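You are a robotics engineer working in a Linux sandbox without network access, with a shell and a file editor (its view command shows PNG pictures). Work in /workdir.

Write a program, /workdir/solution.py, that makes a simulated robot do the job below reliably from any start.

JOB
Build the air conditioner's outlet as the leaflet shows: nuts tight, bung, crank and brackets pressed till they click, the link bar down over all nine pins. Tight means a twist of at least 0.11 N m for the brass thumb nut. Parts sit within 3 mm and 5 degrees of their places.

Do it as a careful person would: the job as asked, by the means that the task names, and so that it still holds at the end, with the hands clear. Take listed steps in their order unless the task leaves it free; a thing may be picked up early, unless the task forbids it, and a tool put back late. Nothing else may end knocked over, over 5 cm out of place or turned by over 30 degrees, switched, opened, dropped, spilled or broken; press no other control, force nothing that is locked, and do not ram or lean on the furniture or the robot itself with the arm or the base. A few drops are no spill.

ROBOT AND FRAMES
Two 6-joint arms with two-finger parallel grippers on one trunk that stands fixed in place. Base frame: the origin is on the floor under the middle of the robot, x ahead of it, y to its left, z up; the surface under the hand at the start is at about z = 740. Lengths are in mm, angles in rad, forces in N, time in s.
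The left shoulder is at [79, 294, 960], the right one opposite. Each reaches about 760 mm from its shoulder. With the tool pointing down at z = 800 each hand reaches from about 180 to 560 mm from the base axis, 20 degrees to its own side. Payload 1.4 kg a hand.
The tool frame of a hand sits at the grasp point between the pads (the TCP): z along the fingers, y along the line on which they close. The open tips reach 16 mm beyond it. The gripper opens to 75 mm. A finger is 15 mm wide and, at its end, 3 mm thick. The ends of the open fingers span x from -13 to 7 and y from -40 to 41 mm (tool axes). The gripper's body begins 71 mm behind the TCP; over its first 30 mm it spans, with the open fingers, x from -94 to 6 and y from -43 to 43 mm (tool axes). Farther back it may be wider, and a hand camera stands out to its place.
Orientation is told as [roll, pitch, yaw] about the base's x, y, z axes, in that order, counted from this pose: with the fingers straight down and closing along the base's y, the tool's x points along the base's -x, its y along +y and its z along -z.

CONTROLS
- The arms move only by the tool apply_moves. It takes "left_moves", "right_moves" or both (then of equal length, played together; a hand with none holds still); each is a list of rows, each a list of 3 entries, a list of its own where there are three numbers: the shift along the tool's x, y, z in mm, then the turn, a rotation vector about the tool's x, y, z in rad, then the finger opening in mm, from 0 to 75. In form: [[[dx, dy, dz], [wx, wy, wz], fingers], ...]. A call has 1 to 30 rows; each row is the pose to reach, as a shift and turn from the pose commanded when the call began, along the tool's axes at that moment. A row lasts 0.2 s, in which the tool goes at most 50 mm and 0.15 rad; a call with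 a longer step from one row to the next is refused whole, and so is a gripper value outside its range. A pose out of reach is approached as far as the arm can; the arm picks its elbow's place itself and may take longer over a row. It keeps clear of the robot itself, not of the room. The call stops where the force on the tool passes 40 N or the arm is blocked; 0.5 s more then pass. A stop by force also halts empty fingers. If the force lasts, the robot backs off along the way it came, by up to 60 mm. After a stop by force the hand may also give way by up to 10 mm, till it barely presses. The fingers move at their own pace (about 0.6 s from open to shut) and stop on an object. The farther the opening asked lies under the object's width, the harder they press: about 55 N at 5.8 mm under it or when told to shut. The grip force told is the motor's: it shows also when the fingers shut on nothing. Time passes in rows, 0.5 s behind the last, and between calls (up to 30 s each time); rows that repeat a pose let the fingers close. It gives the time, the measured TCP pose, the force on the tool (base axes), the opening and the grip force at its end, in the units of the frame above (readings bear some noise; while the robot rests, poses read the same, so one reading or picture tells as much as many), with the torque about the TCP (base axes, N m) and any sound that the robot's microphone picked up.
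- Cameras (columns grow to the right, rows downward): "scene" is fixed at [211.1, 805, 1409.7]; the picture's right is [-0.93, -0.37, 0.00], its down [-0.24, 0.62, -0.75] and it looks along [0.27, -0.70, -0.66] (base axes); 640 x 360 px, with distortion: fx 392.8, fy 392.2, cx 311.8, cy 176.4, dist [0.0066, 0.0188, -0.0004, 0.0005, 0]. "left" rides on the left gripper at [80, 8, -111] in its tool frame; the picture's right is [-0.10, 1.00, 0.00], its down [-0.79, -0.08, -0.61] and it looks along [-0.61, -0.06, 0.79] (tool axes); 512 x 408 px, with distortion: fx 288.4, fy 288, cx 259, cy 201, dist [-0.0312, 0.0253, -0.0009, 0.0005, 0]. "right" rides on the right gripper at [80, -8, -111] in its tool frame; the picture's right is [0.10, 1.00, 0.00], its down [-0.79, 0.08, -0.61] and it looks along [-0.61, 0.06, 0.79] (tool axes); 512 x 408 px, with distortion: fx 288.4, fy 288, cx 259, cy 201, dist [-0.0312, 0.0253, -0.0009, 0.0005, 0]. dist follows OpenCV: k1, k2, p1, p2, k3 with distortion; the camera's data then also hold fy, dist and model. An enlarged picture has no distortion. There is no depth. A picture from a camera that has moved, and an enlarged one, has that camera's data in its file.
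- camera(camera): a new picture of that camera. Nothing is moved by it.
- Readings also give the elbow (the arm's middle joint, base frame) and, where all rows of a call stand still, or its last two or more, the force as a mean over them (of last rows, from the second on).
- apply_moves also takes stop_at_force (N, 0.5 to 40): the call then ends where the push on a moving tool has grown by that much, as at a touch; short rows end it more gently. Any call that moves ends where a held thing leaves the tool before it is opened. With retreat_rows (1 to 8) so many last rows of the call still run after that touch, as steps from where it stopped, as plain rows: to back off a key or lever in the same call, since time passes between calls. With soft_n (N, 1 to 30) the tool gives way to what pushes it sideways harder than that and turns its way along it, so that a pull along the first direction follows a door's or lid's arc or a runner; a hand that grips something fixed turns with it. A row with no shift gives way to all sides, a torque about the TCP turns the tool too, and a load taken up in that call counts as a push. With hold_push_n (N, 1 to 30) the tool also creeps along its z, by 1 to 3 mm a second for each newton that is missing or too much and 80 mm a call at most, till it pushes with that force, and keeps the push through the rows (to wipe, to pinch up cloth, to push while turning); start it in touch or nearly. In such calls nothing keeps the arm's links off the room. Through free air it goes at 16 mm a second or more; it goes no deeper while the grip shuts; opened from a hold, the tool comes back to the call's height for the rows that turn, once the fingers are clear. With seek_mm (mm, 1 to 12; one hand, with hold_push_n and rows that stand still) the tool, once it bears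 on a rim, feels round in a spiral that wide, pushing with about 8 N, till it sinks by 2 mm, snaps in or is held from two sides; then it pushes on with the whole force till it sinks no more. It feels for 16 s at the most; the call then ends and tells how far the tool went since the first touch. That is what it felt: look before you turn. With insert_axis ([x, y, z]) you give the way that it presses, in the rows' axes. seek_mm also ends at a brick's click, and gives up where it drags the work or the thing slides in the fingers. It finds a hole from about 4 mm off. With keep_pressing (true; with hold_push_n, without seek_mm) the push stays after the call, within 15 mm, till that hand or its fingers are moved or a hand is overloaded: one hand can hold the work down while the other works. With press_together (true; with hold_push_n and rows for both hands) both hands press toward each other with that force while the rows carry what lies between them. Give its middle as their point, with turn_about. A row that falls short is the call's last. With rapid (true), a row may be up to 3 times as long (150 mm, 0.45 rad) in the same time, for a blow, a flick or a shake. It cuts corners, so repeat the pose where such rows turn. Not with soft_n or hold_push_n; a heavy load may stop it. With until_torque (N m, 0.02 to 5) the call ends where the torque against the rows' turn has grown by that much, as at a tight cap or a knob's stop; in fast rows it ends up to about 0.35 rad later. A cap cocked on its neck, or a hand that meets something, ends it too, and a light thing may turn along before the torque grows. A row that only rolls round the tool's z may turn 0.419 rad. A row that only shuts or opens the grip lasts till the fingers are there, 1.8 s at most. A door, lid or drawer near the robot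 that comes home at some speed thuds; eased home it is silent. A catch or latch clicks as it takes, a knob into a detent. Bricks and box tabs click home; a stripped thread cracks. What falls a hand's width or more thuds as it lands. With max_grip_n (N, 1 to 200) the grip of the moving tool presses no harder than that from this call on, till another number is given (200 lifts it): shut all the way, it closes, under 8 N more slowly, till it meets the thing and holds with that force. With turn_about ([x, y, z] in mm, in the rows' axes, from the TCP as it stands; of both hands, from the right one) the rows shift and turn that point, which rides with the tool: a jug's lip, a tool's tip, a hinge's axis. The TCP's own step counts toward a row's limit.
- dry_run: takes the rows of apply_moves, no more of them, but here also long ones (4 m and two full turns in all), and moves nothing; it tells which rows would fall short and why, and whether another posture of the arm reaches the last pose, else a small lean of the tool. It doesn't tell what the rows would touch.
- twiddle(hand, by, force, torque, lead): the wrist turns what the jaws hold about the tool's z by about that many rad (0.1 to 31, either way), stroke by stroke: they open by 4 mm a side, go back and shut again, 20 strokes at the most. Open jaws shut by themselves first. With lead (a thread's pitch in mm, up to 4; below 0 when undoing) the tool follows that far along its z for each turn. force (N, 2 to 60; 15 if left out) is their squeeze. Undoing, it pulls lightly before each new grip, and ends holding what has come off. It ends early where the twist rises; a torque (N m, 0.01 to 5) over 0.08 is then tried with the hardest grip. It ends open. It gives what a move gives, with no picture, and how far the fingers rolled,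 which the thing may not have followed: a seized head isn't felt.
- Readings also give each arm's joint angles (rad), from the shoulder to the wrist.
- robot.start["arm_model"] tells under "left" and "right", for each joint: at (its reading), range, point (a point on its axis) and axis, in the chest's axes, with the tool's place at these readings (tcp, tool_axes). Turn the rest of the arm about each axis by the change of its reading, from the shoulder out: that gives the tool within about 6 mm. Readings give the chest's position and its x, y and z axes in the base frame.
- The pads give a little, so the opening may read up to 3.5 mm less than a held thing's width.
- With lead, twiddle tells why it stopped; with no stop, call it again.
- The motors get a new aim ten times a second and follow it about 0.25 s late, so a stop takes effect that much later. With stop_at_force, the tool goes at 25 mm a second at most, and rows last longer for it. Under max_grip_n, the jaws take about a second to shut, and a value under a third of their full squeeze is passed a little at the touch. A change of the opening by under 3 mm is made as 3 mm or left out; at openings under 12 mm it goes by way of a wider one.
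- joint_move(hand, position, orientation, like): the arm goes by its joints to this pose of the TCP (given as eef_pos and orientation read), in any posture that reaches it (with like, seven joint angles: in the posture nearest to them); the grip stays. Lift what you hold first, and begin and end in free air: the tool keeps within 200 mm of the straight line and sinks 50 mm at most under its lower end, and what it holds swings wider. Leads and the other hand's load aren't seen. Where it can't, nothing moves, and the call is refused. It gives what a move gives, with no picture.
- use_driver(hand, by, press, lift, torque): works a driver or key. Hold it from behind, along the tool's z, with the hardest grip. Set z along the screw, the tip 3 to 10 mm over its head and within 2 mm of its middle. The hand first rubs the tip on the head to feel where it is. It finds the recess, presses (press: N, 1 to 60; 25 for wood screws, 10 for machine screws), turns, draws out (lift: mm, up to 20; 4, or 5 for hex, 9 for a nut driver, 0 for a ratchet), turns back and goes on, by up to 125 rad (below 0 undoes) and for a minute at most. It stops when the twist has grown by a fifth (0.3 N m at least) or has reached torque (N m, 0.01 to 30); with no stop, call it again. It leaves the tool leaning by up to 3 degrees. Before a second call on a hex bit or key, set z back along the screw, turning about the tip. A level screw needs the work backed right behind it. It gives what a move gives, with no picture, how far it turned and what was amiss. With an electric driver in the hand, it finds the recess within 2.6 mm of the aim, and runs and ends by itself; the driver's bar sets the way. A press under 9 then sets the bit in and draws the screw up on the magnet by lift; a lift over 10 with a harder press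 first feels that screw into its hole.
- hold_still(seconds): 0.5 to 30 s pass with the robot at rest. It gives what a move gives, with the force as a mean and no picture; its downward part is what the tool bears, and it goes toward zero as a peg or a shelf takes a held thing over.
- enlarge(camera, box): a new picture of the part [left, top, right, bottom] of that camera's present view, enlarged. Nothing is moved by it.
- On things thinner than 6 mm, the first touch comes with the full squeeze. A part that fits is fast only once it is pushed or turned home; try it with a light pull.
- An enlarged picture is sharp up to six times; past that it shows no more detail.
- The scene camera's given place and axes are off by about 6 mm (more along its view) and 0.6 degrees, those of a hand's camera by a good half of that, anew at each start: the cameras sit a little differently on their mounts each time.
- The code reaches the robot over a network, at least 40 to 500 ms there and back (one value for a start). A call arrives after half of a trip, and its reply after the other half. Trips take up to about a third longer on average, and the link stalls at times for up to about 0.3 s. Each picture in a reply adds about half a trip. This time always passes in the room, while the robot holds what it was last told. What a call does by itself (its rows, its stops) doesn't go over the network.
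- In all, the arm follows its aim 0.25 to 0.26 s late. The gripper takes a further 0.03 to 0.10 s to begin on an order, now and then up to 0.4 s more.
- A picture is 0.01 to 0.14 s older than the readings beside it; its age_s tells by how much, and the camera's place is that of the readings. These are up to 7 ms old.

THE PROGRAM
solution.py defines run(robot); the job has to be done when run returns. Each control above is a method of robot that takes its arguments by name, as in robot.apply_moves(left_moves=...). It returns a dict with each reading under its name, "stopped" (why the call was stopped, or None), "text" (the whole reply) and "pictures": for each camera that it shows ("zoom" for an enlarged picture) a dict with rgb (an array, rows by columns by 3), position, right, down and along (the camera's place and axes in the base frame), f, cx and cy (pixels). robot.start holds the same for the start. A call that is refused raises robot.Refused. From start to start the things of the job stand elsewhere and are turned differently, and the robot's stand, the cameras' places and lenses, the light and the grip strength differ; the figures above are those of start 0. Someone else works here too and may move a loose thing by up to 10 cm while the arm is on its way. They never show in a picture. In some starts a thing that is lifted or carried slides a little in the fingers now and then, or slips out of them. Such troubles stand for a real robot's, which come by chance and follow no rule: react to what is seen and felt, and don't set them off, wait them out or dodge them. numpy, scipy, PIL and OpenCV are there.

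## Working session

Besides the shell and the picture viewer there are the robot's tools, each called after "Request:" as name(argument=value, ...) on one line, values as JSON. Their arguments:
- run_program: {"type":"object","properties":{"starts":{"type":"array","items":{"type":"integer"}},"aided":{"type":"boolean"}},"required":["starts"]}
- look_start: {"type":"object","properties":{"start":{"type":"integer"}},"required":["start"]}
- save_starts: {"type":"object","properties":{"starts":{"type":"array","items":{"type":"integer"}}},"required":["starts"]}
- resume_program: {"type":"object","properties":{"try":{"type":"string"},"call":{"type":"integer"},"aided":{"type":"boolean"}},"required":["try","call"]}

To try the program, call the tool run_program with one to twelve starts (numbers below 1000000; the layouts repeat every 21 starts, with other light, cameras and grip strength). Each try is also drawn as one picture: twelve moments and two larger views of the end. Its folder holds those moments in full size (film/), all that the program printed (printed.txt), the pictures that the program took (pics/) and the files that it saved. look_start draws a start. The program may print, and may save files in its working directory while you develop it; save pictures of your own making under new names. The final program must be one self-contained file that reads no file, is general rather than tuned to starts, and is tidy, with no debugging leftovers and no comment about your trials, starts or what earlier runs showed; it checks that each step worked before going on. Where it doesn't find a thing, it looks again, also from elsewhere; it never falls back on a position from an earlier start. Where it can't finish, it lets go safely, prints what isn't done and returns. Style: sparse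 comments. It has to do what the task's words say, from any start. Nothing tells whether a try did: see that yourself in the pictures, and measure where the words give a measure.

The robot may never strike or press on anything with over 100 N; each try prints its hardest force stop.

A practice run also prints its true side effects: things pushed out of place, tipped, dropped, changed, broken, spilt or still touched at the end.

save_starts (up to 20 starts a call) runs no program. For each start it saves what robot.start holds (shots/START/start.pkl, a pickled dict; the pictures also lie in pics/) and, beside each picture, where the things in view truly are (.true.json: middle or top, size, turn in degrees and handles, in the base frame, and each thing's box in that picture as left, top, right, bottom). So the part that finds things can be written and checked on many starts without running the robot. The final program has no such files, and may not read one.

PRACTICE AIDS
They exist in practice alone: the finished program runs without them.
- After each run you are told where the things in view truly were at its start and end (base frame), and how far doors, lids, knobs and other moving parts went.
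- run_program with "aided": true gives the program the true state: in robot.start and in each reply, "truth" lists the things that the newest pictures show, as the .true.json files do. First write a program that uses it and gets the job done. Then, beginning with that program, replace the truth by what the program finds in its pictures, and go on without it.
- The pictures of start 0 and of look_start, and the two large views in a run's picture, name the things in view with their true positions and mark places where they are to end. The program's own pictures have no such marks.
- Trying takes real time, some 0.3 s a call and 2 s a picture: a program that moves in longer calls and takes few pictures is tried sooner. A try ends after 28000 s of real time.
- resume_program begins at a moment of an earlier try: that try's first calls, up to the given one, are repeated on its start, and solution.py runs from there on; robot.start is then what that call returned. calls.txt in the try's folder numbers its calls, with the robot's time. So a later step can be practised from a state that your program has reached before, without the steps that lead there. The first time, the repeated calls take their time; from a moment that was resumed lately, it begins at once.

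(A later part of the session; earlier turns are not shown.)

```bash
cd /workdir && ls && ls src && grep -n '!' runs/039_start128/out.txt | head -20 && wc -l src/*.py
```

```text
build.sh
cal.py
cal1.pkl
cal2.py
cal3.py
cal4.py
cover.py
dev.py
finger.pkl
lastpics.py
lg.sh
m_base.py
m_base2.py
m_finger.py
m_finger2.py
m_more.py
m_more2.py
m_more3.py
m_parts.py
mk.sh
mock.py
mont.py
obs.pkl
off.py
pics
refit.py
runs
shots
solution.py
src
src_021
src_022
src_023
src_024
src_024b
src_025
src_026
src_027
src_028
src_032
src_035
src_036
src_037
src_038
src_before_025
start0
t_a4.py
t_bar.py
t_belief.py
t_bench.py
t_col.py
t_col2.py
t_dark.py
t_e.py
t_env.py
t_far.py
t_fing.py
t_flip.py
t_id.py
t_lie.py
t_margin.py
t_mine.py
t_plan.py
t_prior.py
t_prior2.py
t_prior3.py
t_rest.py
t_scene.py
t_show.py
t_st.py
t_st2.py
t_st3.py
t_st4.py
t_sv.py
t_v.py
t_w.py
t_white.py
t_white2.py
t_white3.py
t_white4.py
t_why.py
t_wr.py
truth.py
v
arm.py
belief.py
dbg.py
e1.py
e2.py
e3.py
e4.py
job.py
kin.py
parts.py
plan.py
scene.py
see.py
x0.py
x1.py
x10.py
x11.py
x12.py
x2.py
x3.py
x4.py
x5.py
x6.py
x7.py
x8.py
x9.py
xl.py
xs.py
63:2352 c70     ! r F [12.1  0.2 -4.9] M [-0.02, 0.04, 0.0] z763.7 w 30.2 stopped in row 2 (right hand): the force on the tool passed its limit at 40 N (the readings are from after the stop); the commanded pose is now the me
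   168 src/arm.py
   227 src/belief.py
    97 src/dbg.py
    59 src/e1.py
    33 src/e2.py
    24 src/e3.py
    44 src/e4.py
   777 src/job.py
   177 src/kin.py
   198 src/parts.py
   635 src/plan.py
   544 src/scene.py
   350 src/see.py
    29 src/x0.py
    24 src/x1.py
    18 src/x10.py
    53 src/x11.py
    16 src/x12.py
    17 src/x2.py
    37 src/x3.py
    17 src/x4.py
    24 src/x5.py
    15 src/x6.py
    24 src/x7.py
    22 src/x8.py
    41 src/x9.py
    46 src/xl.py
    73 src/xs.py
  3789 total
```

```bash
cd /workdir && cat src/job.py
```

```text
# ---------------------------------------------------------------- the job

PARKED = ((220, 500, 990), 30)
FINGER_VIEWS = (((420, 100, 900), -10, 10), ((400, 200, 900), -30, 10), ((440, 40, 900), -20, 20))
SURVEY = (((400, 150, 980), -10, 10), ((480, 40, 1000), -50, 20, 20), ((450, 250, 1000), -60, 10, 10),
          ((400, 170, 990), -80, -10, 10), ((310, 240, 990), -40), ((215, 200, 980), -90),
          ((420, 440, 1010), -80, -20, 10), ((460, 390, 990), 110, -10, -10), ((370, 320, 980), 120, 0, -10),
          ((215, 330, 980), 90))
SNAP_TRAVEL = {BUNG: 4.5, CRANK: 3.0, BRACKET: 3.0}
# Where a hole is sought, along and across the camera's line of sight, which the pictures tell least about.
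NUDGES = ((0, 0), (0, 0), (-2.2, 0), (1.8, 0), (-4.4, 0), (0, 1.3), (0, -1.3), (3.8, 0), (-1, 0))
# Sideways shift and rise, counted from the rim, of a part that feels for its hole.
SPIRAL = ([((0.5 + i / 18) * circle(1, 6)[i % 6], 0.5 - i / 8) for i in range(24)] +
          [(np.zeros(2), z) for z in (-3, -3.7, -4.4, -5, -5.1, -5)])
# A nut is drawn up to this twist, under this push, in turns of so many degrees, once it is this near its seat.
TIGHT, LEAN, WRENCHES, SNUG_AT = 0.18, 16.0, (11, 14, 17), 1.8
VANE_PIN = shift(0, 17, 58)
AXES = np.vstack([np.eye(3), -np.eye(3)])


class Trouble(Exception):
    """Something didn't go as it was meant to."""


def mirrored(hand, p, yaw, pitch=0, roll=0):
    s = SIDE[hand]
    return aimed((p[0], p[1] * s, p[2]), yaw * s, pitch, roll * s)


def surroundings(kind, T, margin):
    box = np.stack(np.meshgrid(*zip(kind.low - margin, kind.high + margin)), -1).reshape(-1, 3)
    return apply(T, box)


def misfit(kind, T, goal):
    """How far the part's foot lies beside its goal and over it, each at worst."""
    outline = oblong(kind.low[0], kind.high[0], kind.low[1], kind.high[1])
    foot = level(outline * (1 if kind in (BAR, LOUVRE) else 0.5), 0)
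    d = apply(T, foot) - apply(goal, foot)
    return np.hypot(d[:, 0], d[:, 1]).max(), d[:, 2].max()


def near_end(kind, T, hand):
    ends = apply(T, [(side * (kind.high[0] - 30), 0, 5) for side in (1, -1)])
    return min(ends, key=lambda p: shoulder_distance(hand, p))


def in_place(kind, T, seat):
    d = inv(seat) @ T
    yaw = wrap(heading(d) / DEG, kind.turn) if kind.turn else 0
    beside, over = misfit(kind, d, rot_z(heading(d) - yaw * DEG))
    if kind is LOUVRE:
        # Once it is down between the brackets' prongs, it can be off only lengthwise.
        return abs(d[0, 3]) < 4.5 and beside < 8 and over < 7
    widest, highest = {NUT: (2.7, 2.5 + LEFT_AT[NUT]), BAR: (3.2, 3.6)}.get(kind, (2.7, 2.5))
    return beside < widest and over < highest and abs(yaw) < 4 and tilt(d) < 4.5 * DEG


class Job:
    def __init__(self, robot):
        self.belief = Belief(robot.start)
        self.scene = Scene(self.belief)
        self.planner, self.refused = Planner(self.scene), robot.Refused
        self.arms = {hand: Arm(robot, hand, self.belief) for hand in SIDE}
        self.lost, self.searches = collections.defaultdict(list), -1
        self.busy = sorted(SIDE, key=lambda hand: abs(self.arms[hand].read[1, 3]))

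    # ------------------------------------------------------------ getting about

    def use(self, hand):
        """That arm, with the other one out of its way."""
        for other in [h for h in self.busy if h != hand]:
            self.travel(self.arms[other], mirrored(other, *PARKED), 75)
            self.busy.remove(other)
        self.busy = [hand] * (hand is not None)
        return self.arms.get(hand)

    def travel(self, arm, T, opening=None):
        for _ in range(3):
            way = self.planner.way(arm, T, opening or 0)
            if arm.swing(way[:-1]) and arm.swing(way[-1:], 4, opening):
                return arm.trim()
            if arm.held:
                self.check_load(arm)
        raise Trouble('the arm was stopped on its way')

    def go(self, arm, T, step, stir=0, **how):
        if not arm.line(T, step, stir, **how):
            if arm.held:
                self.check_load(arm)
            raise Trouble('the arm was stopped')

    def hover(self, arm, T, step=6, **how):
        self.go(arm, T, step, 6, **how)
        if arm.force[2] < 4:
            arm.trim()

    def hit(self, arm, T):
        """Brings the tool to T, and rather a little too low than too high."""
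        lower = 0.0
        for _ in range(4):
            miss = (arm.pose() - T)[:3, 3]
            if np.hypot(*miss[:2]) < 0.9 and -1.5 < miss[2] < 0.4 + lower / 2:
                return
            lower = np.clip(lower + 0.6 * miss[2], 0, 1.5)
            self.go(arm, raised(T, -lower), 2, 5)

    # ------------------------------------------------------------ looking

    def calibrate(self, arm):
        for view in FINGER_VIEWS:
            self.travel(arm, mirrored(arm.hand, *view), 75)
            views = [arm.look()] + [arm.look(apply(arm.pose(), [(0, y, 4)]), 4) for y in (-38, 38)]
            if self.belief.match_fingers(arm.hand, views):
                return
        raise Trouble('the fingers do not show in their camera')

    def survey(self, first=False):
        views = []
        for hand in sorted(SIDE, key=lambda h: h not in self.busy):
            arm = self.use(hand)
            if first:
                self.calibrate(arm)
            for view in SURVEY:
                self.travel(arm, mirrored(hand, *view), 75)
                views.append(arm.look())
        self.scene.study(views)
        if self.scene.base is None:
            raise Trouble('the base was not found')

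    def approach(self, hand, p, which=0, wide=False):
        """Brings a camera, if it can be that hand's, close to p; which tells from which side."""
        options, hands = [], sorted(SIDE, key=lambda h: h != hand)
        for short in range(0, 400, 60):
            for hand in hands:
                if len(options) <= which:
                    near = p + short * unit((root(hand) - p) * (1, 1, 0))
                    options += [(hand, T) for T in self.planner.vantages(hand, near, wide)]
            if options:
                break
        else:
            raise Trouble('no camera gets near enough')
        hand, T = options[which % len(options)]
        arm = self.use(hand)
        self.travel(arm, T, 75)
        return arm

    def spot(self, view, board, slip=None, but=None):
        """Whether the board shows in the picture; where the louvre hides the base, the link bar stands in for it."""
        good = False
        if board.kind is BASE and any(t.held or t.seat is not None for t in self.scene.all(LOUVRE)):
            for bar in [t for t in self.scene.all(BAR) if t.seat is not None and t is not but]:
                self.belief.put(bar, board.T @ bar.seat, (0.7, 0.5, 0.5, 1, 0.2, 0.15), board.T, board)
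                good = self.scene.see(view, bar, 0.7).good
                self.belief.forget(bar)
        return self.scene.see(view, board, 0.6, None if good else slip).good or good

    def sight(self, arm, board):
        """Makes sure of where the base or a block lies; says whether it shows from here, about where it was."""
        self.belief.loosen(board, (1.5, 1.5, 0, 0, 0, 0.5))
        if self.spot(arm.look(), board, (8, 8, 0, 0, 0, 3)):
            return True
        for view in SURVEY[:4]:
            self.travel(arm, mirrored(arm.hand, *view))
            view = arm.look()
            if self.scene.see(view, board, 0.8, (8, 8, 0, 0, 0, 3)).good:
                break
            if self.scene.find_large(board.kind, [view], 0.6) and self.scene.see(view, board, 0.65).good:
                break
        return False

    def inspect(self, thing, hand):
        """Makes sure where and how a loose part lies; what isn't plain must be borne out from another side."""
        kind, guessed = thing.kind, False
        for which in range(4 if kind in SMALL else 2):
            arm = self.approach(hand, thing.middle(), which)
            view = arm.look()
            self.scene.review(view)
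            if thing not in self.scene.things:
                break
            if kind not in SMALL:
                self.belief.loosen(thing, (4, 4, 1, 0.5, 0.3, 1))
                found = self.scene.see(view, thing, 0.7)
                if found.worth > 0.5 and self.find_end(thing, hand) or found.good:
                    return
                continue
            view = arm.look(thing.middle() + (kind.radius + 18) * AXES, 4)
            if thing.lodged:
                self.belief.loosen(thing, (2, 2, 0.2, 0.3, 0.3, 4))
            if (thing.lodged or guessed) and self.scene.see(view, thing, 0.62 if guessed else 0.7).good:
                return
            guessed = self.scene.examine(view, thing)
            if guessed and (thing.worth > 1.25 or which == 3):
                return
        self.scene.mistaken.append((kind, thing.middle()))
        self.scene.forget(thing)
        raise Trouble('the %s is not where it seemed to be' % kind.name)

    def find_end(self, thing, hand):
        """Says whether the long part's end shows, once it has been sorted out."""
        for _ in range(3):
            view = self.approach(hand, near_end(thing.kind, thing.T, hand)).look()
            as_thought = self.scene.sort_out(view, thing)
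            shows = self.scene.see(view, thing, 0.7).good
            if as_thought:
                break
        return shows

    def seek(self, kind, p):
        self.searches += 1
        view = self.approach(nearest_hand(p), p, self.searches % 4, True).look()
        self.scene.review(view)
        if kind in SMALL:
            self.scene.find_small([view], True)
        else:
            any(self.scene.find_large(kind, [view], 0.7, fallen) for fallen in (None, 6, 28, 62))

    def search(self, kind):
        """Looks for a missing part around where one was lost, then all over the table, then along the base."""
        for p in self.lost[kind][::-1][:2] * 2:
            if self.scene.missing(kind):
                self.seek(kind, p)
        if not self.scene.loose(kind):
            self.survey()
        for x in (-130, 0, 130):
            if not self.scene.loose(kind):
                self.seek(kind, apply(self.scene.base.T, (x, 0, 0)))

    def check_load(self, arm, view=None, touched=True):
        """Sees how the part sits in the fingers now; it turns far only where it has touched something."""
        thing = arm.held
        if arm.dropped or arm.width < arm.grip_width / 2:
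            self.belief.reframe(thing, arm.hand, arm.q, arm.pose(), False)
            self.scene.forget(thing)
            arm.held = None
            arm.line(raised(arm.pose(), 30), 8, 2)
            raise Trouble('the %s has slipped out of the fingers' % thing.kind.name)
        view = view or arm.look(surroundings(thing.kind, arm.pose() @ thing.T, 8))
        self.belief.loosen(thing, (0.15, 0.05, 0.15, 0.1, 0.4, 0.1), np.zeros(3))
        return self.scene.see(view, thing, 0.5, (3, 0.3, 3, 1, 8 if touched else 3, 1))

    def read_seat(self, arm, thing, guess):
        """Where the part sits on the base as this camera sees it, or None if it doesn't show there."""
        base, kind = self.scene.base, thing.kind
        view = arm.look(surroundings(kind, base.T @ guess, 16), 4)
        self.spot(view, base, but=thing)
        spread = (1.5, 1.5, 3, 1.5, 1.5, 4 if kind.turn else 0.1) if kind in SMALL else (1.5, 1.5, 3, 2, 0.8, 0.4)
        self.belief.put(thing, base.T @ guess, spread, base.T, base)
        if kind is LOUVRE:
            self.scene.sort_out(view, thing)
        found = self.scene.see(view, thing, 0.6, (0, 0, 0, 0, 0, 20) if kind in (VANE, CRANK) else None)
        return inv(base.T) @ thing.T if found.good else None

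    def measure(self, hand, thing, guess, seat):
        """The part's pose on the base; a doubtful one is looked at again from elsewhere."""
        sits = None
        for which in range(-1, 3):
            T = self.scene.base.T @ guess
            p = near_end(LOUVRE, T, hand) if thing.kind is LOUVRE else apply(T, thing.kind.middle)
            if which >= 0 or hand in self.busy and self.arms[hand].sees(p):
                arm = self.arms[hand] if which < 0 else self.approach(hand, p, which)
                seen = self.read_seat(arm, thing, guess) if self.sight(arm, self.scene.base) else None
                if seen is not None and (sits is not None or in_place(thing.kind, seen, seat)):
                    return seen
                sits = sits if seen is None else seen
        return sits

    # ------------------------------------------------------------ picking and placing

    def grasp(self, arm, thing, leg):
        kind, grip = thing.kind, thing.T @ leg.G
        opening = self.planner.opening(thing, grip, leg.first_clear)
        clear = apply(thing.T, kind.shape.corners)[:, 2].max() - apply(grip, CLOUD)[:, 2].min() + 5
        self.travel(arm, raised(grip, clear + 25), min(leg.width + 40, 75))
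        for rise in (clear, 0):
            found = self.scene.see(arm.look(surroundings(kind, thing.T, 15), 4), thing, 0.45)
            if found.shown and not found.good:
                raise Trouble('the %s does not lie as it did' % kind.name)
            if rise:
                self.hover(arm, raised(thing.T @ leg.G, rise), 12, opening=opening)
        self.go(arm, thing.T @ leg.G, 5, 6)
        self.scene.see(arm.look(surroundings(kind, thing.T, 8)), thing)
        self.hit(arm, thing.T @ leg.G)
        self.belief.reframe(thing, arm.hand, arm.q, arm.pose(), True)
        arm.held, arm.dropped, arm.clicked, thing.lodged = thing, False, False, False
        arm.fingers(0, max_grip_n=200)
        arm.grip_width = arm.width
        centre = apply(thing.T, leg.centre)
        thing.T = shift(y=-centre[1]) @ thing.T
        self.belief.loosen(thing, (0.4, 0.2, 0.4, 1, 2, 1.5), centre)
        if not -3.6 < arm.width - leg.width < 1.5 or arm.width < 0.7:
            self.release(arm, max(leg.first_clear, arm.width))
            raise Trouble('the fingers did not close on the %s' % kind.name)

    def lift(self, arm, leg):
        start, kind = arm.pose(), arm.held.kind
        self.go(arm, raised(start, 14), 3.5)
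        self.go(arm, raised(start, 40), 13, 2)
        found = self.check_load(arm)
        if found.amount > 25 and found.score < 0.25:
            self.go(arm, raised(start, 14), 13)
            arm.line(start, 3.5, 2)
            self.release(arm, leg.first_clear)
            raise Trouble('the %s has turned in the fingers' % kind.name)

    def release(self, arm, clear):
        thing, T = arm.held, arm.pose()
        self.belief.reframe(thing, arm.hand, arm.q, T, False)
        self.belief.loosen(thing, (1, 1, 2, 2, 2, 2 * bool(thing.kind.turn)))
        arm.held = None
        arm.fingers(self.planner.opening(thing, T, clear), 2)
        arm.line(raised(T, 35), 7, 2)

    def watch(self, arm, anchor, goal, touched=False):
        """One picture of the held part together with where it is to go."""
< truncated lines 318-463 >
...oke / 2)
        self.scene.forget(thing)
        return True

    def slide(self, far):
        """Takes hold of the base and slides it that much nearer, if there is a way to."""
        base, plan = self.scene.base, self.planner.haul(far)
        if plan is None:
            return False
        hand, G, width = plan
        arm, opening = self.use(hand), self.planner.opening(base, base.T @ G, width)
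        arm.fingers(opening)
        self.travel(arm, raised(base.T @ G, 45))
        for rise in (18, 0):
            if not self.sight(arm, base):
                raise Trouble('the base does not lie as it did')
            self.hover(arm, raised(base.T @ G, rise))
        self.hit(arm, base.T @ G)
        arm.fingers(0, max_grip_n=200)
        goal = T = shift(-far) @ base.T @ G
        for _ in range(3 * (abs(arm.width - width) < 4)):
            if not arm.line(T, 3, 4) or gap(goal, arm.pose())[0] < 2.5:
                break
            T = shift(*np.clip(goal - arm.pose(), -8, 8)[:2, 3]) @ T
        if abs(arm.width - width) < 4:
            self.belief.put(base, shift(*(arm.pose() - base.T @ G)[:2, 3]) @ base.T, (5, 5, 0.2, 0.05, 0.05, 3))
        arm.line(arm.pose(), 3, 3)
        arm.fingers(opening, 2)
        arm.line(raised(arm.pose(), 45), 6, 2)
        self.sight(arm, base)
        for other in self.scene.all(RACK) + self.scene.loose(BAR) + self.scene.loose(LOUVRE):
            self.scene.forget(other)
        self.survey()
        return True

    def make_room(self):
        """The base is best moved while it is still bare; the rack that it pushes along must stay near its place."""
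        nearest = max((rack.T[0, 3] + RACK.high[1] + BASE.high[1] - 40 for rack in self.scene.all(RACK)), default=0)
        for spare in (32, 0, 0, 0):
            try:
                far = min(self.planner.late_shortfall(spare) + 8, self.scene.base.T[0, 3] - nearest)
                if far <= 8 or not self.slide(far):
                    return
            except Trouble as trouble:
                print('again:', trouble)

    def way_out(self, thing, goal, spare_seats):
        """Where no usual grip serves: the leg of a rougher one, or None once base or part has been drawn nearer."""
        far = self.planner.shortfall(thing, goal)
        if far and self.slide(far + 8):
            return None
        leg = thing.kind in SMALL and self.planner.rough_leg(thing)
        if not leg and self.drag(thing):
            return None
        leg = leg or self.planner.leg(thing, goal, spare_seats, give=6.0)
        if leg is None:
            raise Trouble('no grip reaches the %s and its place' % thing.kind.name)
        return leg

    # ------------------------------------------------------------ nuts

    def tighten(self, nut, seat):
        """Runs the nut down in light strokes, then draws it tight."""
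        base = self.scene.base
        plan = self.planner.stroke(nut, apply(base.T @ seat, (0, 0, NUT_GRIP)))
        if plan is None:
            raise Trouble('there is no room to turn the nut')
        hand, pitch, pad, first, last = plan
        arm, height = self.use(hand), (nut.seat - seat)[2, 3]

        def stud():
            return (base.T @ seat)[:2, 3]

        def grip(yaw, at, lower=0.0):
            return aimed((*at, TABLE + seat[2, 3] + height + NUT_GRIP - lower), yaw, pitch) @ pose(-pad)

        def sweep(a, b, step):
            return np.linspace(a, b, math.ceil(abs(a - b) / step) + 1)[1:]

        def sight():
            nonlocal height
            if not self.sight(arm, base):
                raise Trouble('the base does not lie as it did')
            sits = self.read_seat(arm, nut, raised(seat, height))
            self.belief.forget(nut)
            if sits is not None:
                height = (sits - seat)[2, 3]
            nut.seat = raised(seat, height)

        def let_go():
            arm.fingers(NUT_OPENING, 2)
            arm.line(raised(arm.pose(), 30), 8, 2)

        def seize(around):
            """Shuts the fingers lightly on the nut; they come down anew unless they are around it already."""
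            for _ in range(3):
                if not around:
                    self.travel(arm, raised(grip(first, stud()), 25), NUT_OPENING)
                    sight()
                self.hover(arm, grip(first, stud()), 5)
                sight()
                if gap(arm.pose(), grip(first, stud()))[0] < 5:
                    self.hit(arm, grip(first, stud()))
                    if arm.fingers(0, max_grip_n=20) and 16.3 < arm.width < 20.5:
                        return
                let_go()
                around = False
            raise Trouble('the fingers did not close on the nut')

        def swung(since):
            return abs(wrap(heading(base.T) - since)) > 2.5 * DEG

        def wrench(yaws, at):
            """Turns on with the hardest grip, leaning on the nut to hold the base; says whether it came tight."""
            def leaning(yaw, push):
                q = joints(hand, arm.aim(grip(yaw, at)))
                torque = push * arm.leverage(q, vec(*at, TABLE + seat[2, 3]))
                return forward(hand, q + torque * (1 / STIFFNESS + self.belief.flex(hand)))

            before = heading(base.T)
            arm.fingers(0, max_grip_n=200)
            arm.play([leaning(yaws[0], push) for push in np.linspace(2, LEAN, 8)])
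            arm.play([leaning(yaw, LEAN) for yaw in yaws], until_torque=TIGHT)
            tight = 'torque grew' in arm.reply['text'] or arm.reply[hand + '_ft_torque'][2] > 1.7 * TIGHT
            arm.line(arm.pose(), 3, 3)
            let_go()
            self.sight(arm, base)
            return tight or swung(before)

        at, drift, facing, spans = None, np.zeros(2), heading(base.T), []
        for _ in range(int(3600 / (first - last)) + 8):
            seize(at is not None)
            if at is not None:
                # A stroke that dragged the base is steered the other way next time; one that swung it met a snug nut.
                drift = np.clip(drift + 0.6 * (stud() - at), -3, 3)
                spans = spans or list(WRENCHES) * bool(swung(facing) and height < SNUG_AT)
            at, facing, now = stud(), heading(base.T), first
            if not spans:
                free = arm.play([arm.aim(grip(yaw, at - drift * (first - yaw) / (first - last), (first - yaw) / 360))
                                 for yaw in sweep(first, last, 7)], until_torque=TIGHT / 2)
                now = first - wrap(first - heading(arm.pose() @ DOWN) / DEG - 90, 360) - 90
                height -= (first - now) / 360
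                spans = list(WRENCHES) * bool(not free and height < SNUG_AT)
            if spans and (now == first or now - spans[0] > last):
                nut.fast, at = wrench(sweep(now + 1.5, max(now - spans.pop(0), last), 1.5), at), None
                if nut.fast:
                    return
            else:
                arm.fingers(NUT_OPENING)
                arm.play([arm.aim(grip(yaw, stud())) for yaw in sweep(now, first, 7.5)])
        raise Trouble('the nut does not come tight')

    # ------------------------------------------------------------ steps

    def occupant(self, task):
        seated = [t for t in self.scene.all(task.kind) if t.seat is not None]
        return next((t for t in seated if gap(t.seat, task.seat)[0] < 12), None)

    def done(self, task):
        thing = self.occupant(task)
        return thing is not None and (thing.fast or task.kind not in CLICKING + (NUT,))

    def target(self, task):
        """The task's seat; the crank's follows the motor, which has some play on its studs."""
        motor = self.occupant(TASKS[1])
        if task.kind is CRANK and motor:
            self.settle(nearest_hand(motor.middle()), motor, motor.seat, motor.seat)
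            return shift(*motor.seat[:2, 3], task.seat[2, 3])
        return task.seat

    def settle(self, hand, thing, guess, seat, trusting=False):
        """Measures a part on the base and counts it as fitted or loose; a hidden one may be trusted to sit."""
        thing.seat = guess
        sits = self.measure(hand, thing, guess, seat)
        bolted = thing.kind is MOTOR and any(nut.fast for nut in self.scene.all(NUT))
        sure = thing.fast or bolted or trusting and sits is None
        if not sure and (sits is None or thing.kind in CLICKING or not in_place(thing.kind, sits, seat)):
            thing.seat, thing.lodged = None, sits is not None
            T = self.scene.base.T @ (guess if sits is None else sits)
            self.belief.put(thing, T, (1, 1, 1, 1, 1, 2), on=self.scene.base)
            raise Trouble('the %s does not sit in its place' % thing.kind.name)
        thing.seat = guess if sits is None else sits
        self.belief.forget(thing)

    def choose(self, kind, goal):
        """The loose part to take next, and a hand to look at it; parts on the base or behind it go first."""
        options = []
        for thing in self.scene.loose(kind):
            leg = self.planner.leg(thing, goal, detours=False)
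            far = gap(thing.T, self.planner.world(goal))[0]
            p, base = thing.middle(), self.scene.base.T
            behind = p[0] > base[0, 3] and abs(apply(inv(base), p)[0]) < BASE.high[0]
            hand = leg.hand if leg else nearest_hand(p)
            cost = (leg.cost if leg else 50) + far / 500 - 200 * self.scene.on_base(thing) - 100 * behind
            options.append((cost, thing, hand))
        return min(options, key=lambda o: o[0])[1:]

    def fit(self, task):
        """Brings the task's part into its place; says False if the vanes must be seen to first."""
        kind, thing, troubles = task.kind, None, 0
        goal = Site(self.target(task), self.scene.base, task.entry, 0)
        spare = [t.seat for t in TASKS if t.kind is kind and t is not task and not self.occupant(t)]
        self.planner.shunned.clear()
        for _ in range(24):
            try:
                if kind is NUT and self.occupant(task):
                    self.tighten(self.occupant(task), task.seat)
                if self.done(task) or troubles > 8:
                    break
                if kind is VANE:
                    self.uncover()
                if thing not in self.scene.things:
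                    self.search(kind)
                    if not self.scene.loose(kind):
                        raise Trouble('no %s is to be seen' % kind.name)
                    thing, hand = self.choose(kind, goal)
                self.inspect(thing, hand)
                leg = self.planner.leg(thing, goal, spare) or self.way_out(thing, goal, spare)
                if leg is None:
                    continue
                hand = leg.hand
                self.carry(thing, leg, spare)
                if leg.site is goal:
                    self.settle(hand, thing, raised(goal.T @ leg.onto, LEFT_AT[NUT] * (kind is NUT)), task.seat)
            except Trouble as trouble:
                print('again:', trouble)
                troubles += 1
                if thing and thing not in self.scene.things:
                    self.lost[kind].append(vec(*thing.middle()[:2], TABLE))
                    thing = None
                if kind is BAR and not (thing and thing.lodged) and not self.recheck(VANE):
                    return False
        if not self.done(task):
            raise Trouble('the %s could not be fitted' % kind.name)
        if all(self.occupant(t) for t in TASKS if t.kind is kind):
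            for other in self.scene.loose(kind):
                self.scene.forget(other)
        return True

    def recheck(self, kind):
        """Parts that only stand in their holes may have been turned or lifted since; says whether all still sit."""
        tasks = [t for t in TASKS if t.kind is kind]
        for task in tasks:
            thing = self.occupant(task)
            try:
                self.settle(self.busy[0], thing, thing.seat, task.seat)
            except Trouble as trouble:
                print('again:', trouble)
        return all(map(self.done, tasks))

    def uncover(self):
        """No vane is lifted while the link bar lies on them: it goes back on its rack first."""
        for bar in [t for t in self.scene.standing() if t.kind is BAR and t.middle()[2] > TABLE + 55]:
            bar.seat, bar.lodged = None, True
            self.belief.put(bar, bar.T, (2, 2, 2, 1, 1, 1), on=self.scene.base)
            self.inspect(bar, nearest_hand(bar.middle()))
            sites = self.planner.sites(self.planner.relief(bar), BAR, bar.T, ())
            legs = [leg for leg in (self.planner.leg(bar, site, detours=False, give=1.5) for site in sites) if leg]
            if not legs:
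                raise Trouble('the link bar cannot be taken off')
            self.carry(bar, min(legs, key=lambda leg: leg.cost), ())

    def turn_back(self, vane, task):
        """Turns a vane straight while its pin stays in the link bar."""
        goal = Site(task.seat, self.scene.base, task.entry, 0)
        leg = self.planner.leg(vane, goal, detours=False)
        if leg is None:
            raise Trouble('no grip reaches the vane')
        arm = self.use(leg.hand)
        self.grasp(arm, vane, leg)
        arm.line(self.planner.world(goal) @ inv(vane.T), 1.5, 6)
        self.release(arm, leg.last_clear)

    def align(self, trusting):
        """Says whether each vane's pin is in the link bar, and turns back the vanes that have been swung."""
        for task in [t for t in TASKS if t.kind is VANE]:
            vane = self.occupant(task)
            for _ in range(3):
                try:
                    if vane.seat is None:
                        self.turn_back(vane, task)
                    self.settle(self.busy[0], vane, task.seat, task.seat, trusting)
                    break
                except Trouble as trouble:
                    print('again:', trouble)
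                    if not vane.lodged or gap(vane.T @ VANE_PIN, self.scene.base.T @ task.seat @ VANE_PIN)[0] > 5.5:
                        break
            if not self.done(task):
                return False
        return True

    def assemble(self):
        """Takes the steps that are open; says whether the earlier ones have held."""
        for task in (t for t in TASKS if not self.done(t)):
            bar = task.kind is BAR
            if bar and not self.recheck(VANE) or not self.fit(task) or bar and not self.align(False):
                return False
        return self.recheck(BAR) and self.align(True)

    def run(self):
        try:
            self.use(None)
            self.survey(True)
            self.make_room()
            any(self.assemble() for _ in range(6))
        except (Trouble, self.refused) as trouble:
            print('stopped:', trouble)
        for task in TASKS:
            if not self.done(task):
                print('not done:', task.kind.name)
        self.use(None)


def run(robot):
    Job(robot).run()
```

```bash
cd /workdir && sed -n 316,466p src/job.py
```

```text
    def watch(self, arm, anchor, goal, touched=False):
        """One picture of the held part together with where it is to go."""
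        thing = arm.held
        view = arm.look(np.vstack([surroundings(thing.kind, T, 14) for T in (arm.pose() @ thing.T, goal)]), 3.5)
        if anchor:
            self.spot(view, anchor, (2, 2, 0, 0, 0, 0.5))
        self.check_load(arm, view, touched)

    def place(self, arm, site, onto):
        """Lowers the held part onto the site, or into it."""
        thing, kind, entry = arm.held, arm.held.kind, site.entry
        seated = site.anchor is self.scene.base
        clicks = seated and kind in CLICKING
        last = SNAP_TRAVEL[kind] if clicks else LEFT_AT[kind] - 0.7 if seated else 0.3
        nudge = np.zeros(2)

        def goal(rise=0.0, aside=0.0):
            return shift(*nudge + aside) @ self.planner.world(site) @ shift(z=rise) @ onto

        def aim(*how):
            return goal(*how) @ inv(thing.T)

        def possible():
            return self.planner.possible(arm, aim(0 if clicks else last, -nudge), 1.3 if clicks else 3.5)

        def depth():
            """How far the part has gone in, and how it lies beside the hole."""
            with self.belief.trial():
                self.belief.loosen(site.anchor, (2, 2, 3, 1, 1, 1), goal()[:3, 3])
                self.watch(arm, site.anchor, goal(), True)
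                T = arm.pose() @ thing.T
                return entry - misfit(kind, T, goal())[1], (T - goal())[:2, 3] + nudge

        def arrive():
            for _ in range(2):
                if not possible():
                    raise Trouble('the %s does not get to its place as it is held' % kind.name)
                self.travel(arm, raised(aim(), entry + 25))
                if not site.anchor or self.sight(arm, site.anchor):
                    return
            raise Trouble('the %s does not lie as it did' % site.anchor.kind.name)

        arrive()
        self.watch(arm, site.anchor, goal())
        if not entry:
            self.hover(arm, raised(aim(), 8), 8)
            self.watch(arm, site.anchor, goal())
            return arm.line(raised(aim(), -0.7), 1.5, 3)
        presses = 0
        for tries, (along, aside) in enumerate(NUDGES):
            if presses == 3 or not possible():
                break
            ray = unit((goal() - aim() @ self.belief.mount(arm.hand))[:2, 3])
            across = vec(-ray[1], ray[0])
            nudge = (0.5 - along if kind is BUNG else along) * ray + aside * across
            for _ in range(3):
                command = arm.aim(aim(entry + 3))
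                self.hover(arm, aim(entry + 3))
                self.watch(arm, site.anchor, goal(), tries > 0)
                if gap(command, arm.aim(aim(entry + 3)))[0] < 1.5 and misfit(kind, arm.pose() @ thing.T, goal())[0] < 2:
                    break
            if tries:
                arm.play([arm.aim(aim(entry + rise, aside)) for aside, rise in SPIRAL])
            dip = 5 if kind in SMALL else 8
            arm.line(aim(entry - dip), 1.5, 3)
            sunk, beside = depth()
            # The bung only enters its hole under a push, so it must be seen to stand right over it.
            centred = np.linalg.norm(beside - nudge) < 2.5 and abs(beside @ across) < 0.5 + 0.15 * tries
            inside = sunk > 3 or clicks and kind is BUNG and sunk > 0.3 and centred
            if not inside and sunk > 1.2:
                arm.line(aim(entry - dip - 2.5), 1.5, 3)
                inside = depth()[0] > max(3.5, sunk + 1.2)
            if inside:
                arm.line(aim(last), 2, 3)
                if not clicks or self.press(arm) or depth()[0] > 3.2:
                    return
                presses += 1
            self.go(arm, aim(entry + 6), 3)
            self.hover(arm, arm.spun(aim(entry + 12), 0.006), 3)
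            if not self.sight(arm, site.anchor):
                arrive()
        raise Trouble('the %s does not go in' % kind.name)

    @staticmethod
    def press(arm):
        thing = arm.held
        thing.fast = arm.press((arm.pose() @ thing.T)[:3, 3], 35, SNAP_TRAVEL[thing.kind] + 1)
        return thing.fast

    def leave(self, arm, leg):
        thing, site = arm.held, leg.site
        self.place(arm, site, leg.onto)
        self.release(arm, leg.last_clear)
        thing.lodged = site.entry > 0
        if thing.lodged:
            T = self.planner.world(site)
            self.belief.put(thing, T @ leg.onto, (0.5, 0.5, 0.4, 0.4, 0.4, 2), T, site.anchor)

    def put_down(self, arm, leg, home, spare_seats):
        """Leaves the held part in a safe place, or else on what lies under it."""
        for refuge in self.planner.refuges(arm, leg, home, spare_seats):
            with contextlib.suppress(Trouble):
                return self.leave(arm, refuge)
            if not arm.held:
                return
        relief, T = self.planner.relief(), arm.pose()
        height = min(relief.over(apply(T @ arm.held.T, arm.held.kind.shape.points), 0),
                     relief.room(T[None], arm.width)[0])
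        arm.line(raised(T, -max(height, 0)), 4, 3)
        self.release(arm, leg.first_clear)

    def carry(self, thing, leg, spare_seats):
        """One pick and place; a part that sticks half way in is not lifted but pressed again."""
        arm, home = self.use(leg.hand), self.planner.home(thing)
        x, y, z = (thing.T - self.planner.world(leg.site))[:3, 3]
        clicks = thing.kind in CLICKING and leg.site.anchor is self.scene.base
        sticks = clicks and math.hypot(x, y) < 3 and z < leg.site.entry - 2.5
        try:
            self.grasp(arm, thing, leg)
            if sticks:
                self.press(arm)
                self.release(arm, leg.first_clear)
            else:
                self.lift(arm, leg)
                self.leave(arm, leg)
        except Trouble:
            self.planner.shun(leg)
            if arm.held:
                self.put_down(arm, leg, home, spare_seats)
            raise

    def drag(self, thing):
        """Sets a fingertip on the thing and draws it over the table, if there is a way to."""
        plan = self.planner.pull(thing, self.planner.shifts(thing))
        if plan is None:
            return False
        hand, opening, T, stroke = plan
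        arm, touch = self.use(hand), inv(thing.T) @ T
        arm.fingers(opening)
        self.travel(arm, raised(T, 25))
        for rise in (10, 3):
            self.scene.see(arm.look(surroundings(thing.kind, thing.T, 15), 4), thing)
            self.hover(arm, raised(thing.T @ touch, rise))
        T = raised(thing.T @ touch, -6)
        if arm.line(T, 2, 4):
            arm.line(pose(stroke) @ T, 3, 4)
        arm.line(raised(arm.pose(), 30), 5, 2)
        self.lost[thing.kind].append(thing.middle() + stroke / 2)
        self.scene.forget(thing)
        return True
```

```bash
cd /workdir && cat runs/039_start128/out.txt | cut -c1-260 | head -90; cat src/e4.py; cat mk.sh build.sh
```

```text
2212 c1       trim [ 0.2 -0.2  1.3] 0.5
2213 c2       trim [-0.8 -0.6  0.1] 0.3
2218 c3       trim [0.  0.2 1.3] 0.2
2218 c6 fingers left True [-3.2 -2.3  6.1  0.2  0.1 -0.1]
2220 c7       trim [ 1.   0.8 -1. ] 0.3
2223 c9       trim [-2.3 -1.2  0.8] 0.4
2226 c11       trim [-0.1  0.9 -0.1] 0.4
2228 c13       trim [-0.6 -0.3  0.3] 0.2
2231 c15       trim [-0.6  0.9  0.7] 0.3
2234 c17       trim [ 0.6 -1.   0.5] 0.1
2238 c19       trim [-0.5  1.1 -0.5] 0.4
2245 c21       trim [-0.5 -0.2 -0.2] 0.1
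2247 c23       trim [ 1.5 -1.2 -0.4] 0.5
2250 c25       trim [1.  0.2 0. ] 0.4
2253 c27       trim [-2.1 -0.2 -0.1] 0.3
2257 c28       trim [-0.6  1.3 -1.5] 0.4
2257 c31 fingers right True [-0.5  1.   2.1  0.   0.3 -0.2]
2260 c32       trim [ 1.1 -0.5 -0.2] 0.3
2263 c34       trim [0.2 0.7 0.6] 0.4
2266 c36       trim [-0.2 -0.7 -1.5] 0.5
2268 c38       trim [ 0.3  0.6 -1. ] 0.5
2271 c40       trim [-0.1 -0.2  0.5] 0.4
2274 c42       trim [-1.7 -0.3  0.8] 0.3
2278 c44       trim [0.5 0.1 0.5] 0.3
2284 c46       trim [-0.4  0.1 -0.1] 0.5
2287 c48       trim [-0.3  0.3  0.5] 0.5
2289 c50       trim [ 0.1 -0.4 -1.1] 0.4
2289 c51   thing base [600.3  -5.9 739.9] y-95 t0 w0.75
2289 c51   thing louvre [502.8  21.9 758.5] y84 t1 w0.90
2289 c51   thing link bar [672.6  12.1 757.5] y83 t0 w0.48
2289 c51   thing rack [476.   23.1 740. ] y85 t0 w0.87
2289 c51   thing vane block [550.6 289.2 740.1] y0 t0 w0.88
2289 c51   thing parts block [ 550.  -296.9  740. ] y0 t0 w0.85
2289 c51   thing leaflet [785.7  50.2 744.6] y-91 t1 w0.94
2289 c51   thing vane [608.7 -64.9 744. ] y92 t0 w1.42
2289 c51   thing vane [621.9  95.7 744.5] y-97 t0 w1.28
2289 c51   thing vane [629.7 175.4 744.6] y-97 t1 w1.21
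2289 c51   thing vane [612.   20.6 744.4] y-90 t0 w0.99
2289 c51   thing bracket [ 855.  -304.   745.8] y-127 t90 w1.39
2289 c51   thing bracket [ 531.9 -406.5  745.4] y-104 t89 w1.33
2289 c51   thing motor [586.6 191.9 743.8] y147 t0 w0.94
2289 c51   thing nut [ 607.2 -192.2  744.3] y-0 t0 w1.35
2289 c51   thing nut [ 613.4 -136.8  744.3] y-0 t0 w1.29
2289 c51   thing crank [ 652.1 -161.9  749.9] y93 t63 w1.35
2289 c51   forget bracket [ 855.  -304.   745.8] y-127 t90
2289 c51   forget bracket [ 531.9 -406.5  745.4] y-104 t89
2323 c52       trim [0.1 0.5 1. ] 0.4
2327 c55       trim [0.6 0.5 0.5] 0.2
2327 c57     v29 see bracket 0.78/110 s1 [-0.4 -0.1  2.7  0.8  0.   0.1] 
2327 c57   examine bracket True [ 852.2 -307.5  746.1] y-72 t90 w1.34
2327 c57  pull bracket 13 ('right', np.int64(30), '[ 818.  -306.   774.1] y-75 t66', array([-25.,   0.,   0.]))
2327 c57    PLAN tip in part [ 4.3 -1.1 28.2]
2338 c60       trim [0.6 0.4 1.1] 0.1
2338 c61     v30 see bracket 0.93/104 s4 [ 5.5 -0.5 -0.6 -0.2  0.2  0.1] 
2338 c61    TIP before 10 [ 824.1 -305.   777.1] in part [31.  -0.8 33.6] part [ 857.4 -307.8  746. ] y-69 t90 F [-6.8  0.3  1.4] q [-0.   1.4  0.7 -0.2 -0.3 -1.4]
2341 c62       trim [-0.7  0.2 -2. ] 0.3
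2341 c63     v31 see bracket 0.90/96 s12 [ 7.4 -0.1 -0.2 -0.2  0.   0. ] 
2341 c63    TIP before 3 [ 828.1 -305.3  758.2] in part [12.  -1.1 36.3] part [ 864.2 -308.4  746. ] y-68 t90 F [ 6.4 -0.1 -1.8] q [-0.   1.5  0.6 -0.2 -0.3 -1.4]
2343 c64       trim [-0.2 -0.2 -0.1] 0.3
2343 c65     v32 see bracket 0.84/96 s6 [ 4.5  0.6 -1.3  0.   0.   0. ] 
2343 c65    TIP at 3 [ 829.9 -306.3  754.8] in part [ 8.8 -2.3 38.6] part [ 868.4 -308.4  745.8] y-71 t90 F [ 5.3  0.2 -1.3] q [-0.   1.6  0.5 -0.2 -0.3 -1.4]
2351 c69    TIP hit [ 830.7 -306.4  754.7] in part [ 8.7 -2.3 37.7] part [ 868.4 -308.4  745.8] y-71 t90 F [ 3.  -0.5  0.1] q [-0.   1.6  0.5 -0.2 -0.3 -1.4]
2352 c70     ! r F [12.1  0.2 -4.9] M [-0.02, 0.04, 0.0] z763.7 w 30.2 stopped in row 2 (right hand): the force on the tool passed its limit at 40 N (the readings are from after the stop); the commanded pose is now the me
2354 c71   forget bracket [ 868.4 -308.4  745.8] y-71 t90
2359 c73       trim [0.5 0.3 8.2] 0.9
2359 c74 Traceback (most recent call last):
  File "solution.py", line 3212, in run
    t=max(J.scene.loose(BRACKET),key=lambda t:t.T[0,3]); J.inspect(t,'right')
ValueError: max() iterable argument is empty


class Shim:
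    def __init__(s,robot):
        s.r=robot; s.start=dict(robot.hold_still(seconds=.5)); s.start['pictures']={h:robot.camera(camera=h)['pictures'][h] for h in SIDE}
    def __getattr__(s,k): return getattr(s.r,k)
def tipat(arm,thing,what):
    P=apply(arm.pose(),(CLOUD+np.outer(CLOUD_SIDE,(0,arm.width/2,0)))[CLOUD[:,2]>10]); p=P[P[:,2].argmin()]
    say('   TIP',what,p,'in part',apply(inv(thing.T),p),'part',_p(thing.T),'F',arm.force,'q',arm.q)
def drag(self, thing):
    plan = self.planner.pull(thing, self.planner.shifts(thing))
    if plan is None: return False
    hand, opening, T, stroke = plan
    arm, touch = self.use(hand), inv(thing.T) @ T
    P=apply(touch,(CLOUD+np.outer(CLOUD_SIDE,(0,opening/2,0)))[CLOUD[:,2]>10]); W=apply(thing.T,P); say('   PLAN tip in part',P[W[:,2].argmin()])
    arm.fingers(opening)
    self.travel(arm, raised(T, 25))
    def look(what):
        self.belief.loosen(thing,(2,2,.3,.3,.3,2)); self.scene.see(arm.look(surroundings(thing.kind, thing.T, 15), 4), thing, .55, (8,8,0,0,0,15)); tipat(arm,thing,what)
    for rise in (10, 3):
        look('before %d'%rise)
        self.hover(arm, raised(thing.T @ touch, rise))
    look('at 3'); self.hit(arm, raised(thing.T @ touch, 3)); tipat(arm,thing,'hit')
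    T = raised(thing.T @ touch, -6)
    if arm.line(T, 2, 4):
        look('down')
        arm.line(pose(stroke/2) @ T, 3, 4); look('half')
        arm.line(pose(stroke) @ T, 3, 4); look('end')
    arm.line(raised(arm.pose(), 30), 5, 2)
    self.lost[thing.kind].append(thing.middle() + stroke / 2)
    self.scene.forget(thing)
    return True
def run(robot):
    J=_N['job']=Job(Shim(robot))
    try:
        J.use(None); J.survey(True)
        for t in J.scene.all(BRACKET): J.scene.forget(t)
        J.seek(BRACKET,vec(837,-304,740))
        for i in range(3):
            t=max(J.scene.loose(BRACKET),key=lambda t:t.T[0,3]); J.inspect(t,'right')
            if J.planner.grippable(t,t.T): say('GRIPPABLE'); break
            if not drag(J,t): break
            J.seek(BRACKET,J.lost[BRACKET][-1])
    except Exception: say(_tb.format_exc()); _print(_tb.format_exc()[-300:])
    _pk.dump(_FITS,open('fits.pkl','wb'))
#!/bin/bash
# ./mk.sh "{start:[steps]}"  -> debug build
python - "$1" <<'P'
import pickle,sys
only=eval(sys.argv[1] or '{}')
tab=[(pickle.load(open(f'/workdir/shots/{s%21}/start.pkl','rb')),v) for s,v in only.items()]
tab=[(st['left_eef_pos']+st['right_eef_pos'],v) for st,v in tab]
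src=''.join(open(f'/workdir/src/{f}.py').read() for f in ('kin see parts belief arm scene plan job dbg '+__import__('os').environ.get('X','')).split())
if tab: src+=f"\ndef ONLY(st):\n    d,v=min(((np.abs(np.array(p)-(list(st['left_eef_pos'])+list(st['right_eef_pos']))).max(),v) for p,v in {tab}),key=lambda x:x[0])\n    return v if d<12 else None\n"
open('/workdir/solution.py','w').write(src)
P
python -m pyflakes solution.py 2>/dev/null; python -c "import ast;ast.parse(open('/workdir/solution.py').read())"
#!/bin/bash
cd /workdir/src; cat $(for f in "$@"; do echo $f.py; done) > ../solution.py
```

```bash
cd /workdir && python /tmp/wrap.py -v | tail -5; ./build.sh kin see parts belief arm scene plan job && python /tmp/unused.py; wc solution.py; awk 'length>120' solution.py | wc -l; rm -rf src_040; cp -r src src_040; ./mk.sh ""; tail -c 600 solution.py; df -h /workdir | tail -1
```

```text
attrs never read set()
  3076  19583 155233 solution.py
0
ll',None,lambda r,P,t,m:say(' pull',t.kind.name,len(m),r and (r[0],r[1],_p(r[2]),r[3])))
_wrap(Job,'drag',lambda *a:_N.update(press=1),lambda *a:_N.update(press=0))
_wrap(Job,'search',lambda J,k:J.scene.missing(k) and say(' search',k.name),None)
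def _lg(P,thing,goal,spare=(),detours=True,give=0):
    r=_leg(P,thing,goal,spare,detours,give)
    if r is None and detours and not _N.get('nodump'): _pk.dump((P.belief.x,[(t.kind.name,t.T,t.seat,t is thing) for t in P.scene.things],P.scene.bare,P.scene.strange,P.scene.outline,goal.T),open('nogrip%d.pkl'%_N['call'],'wb'))
    return r
Planner.leg=_lg
/dev/vda        252G   18G   64G  22% /
```

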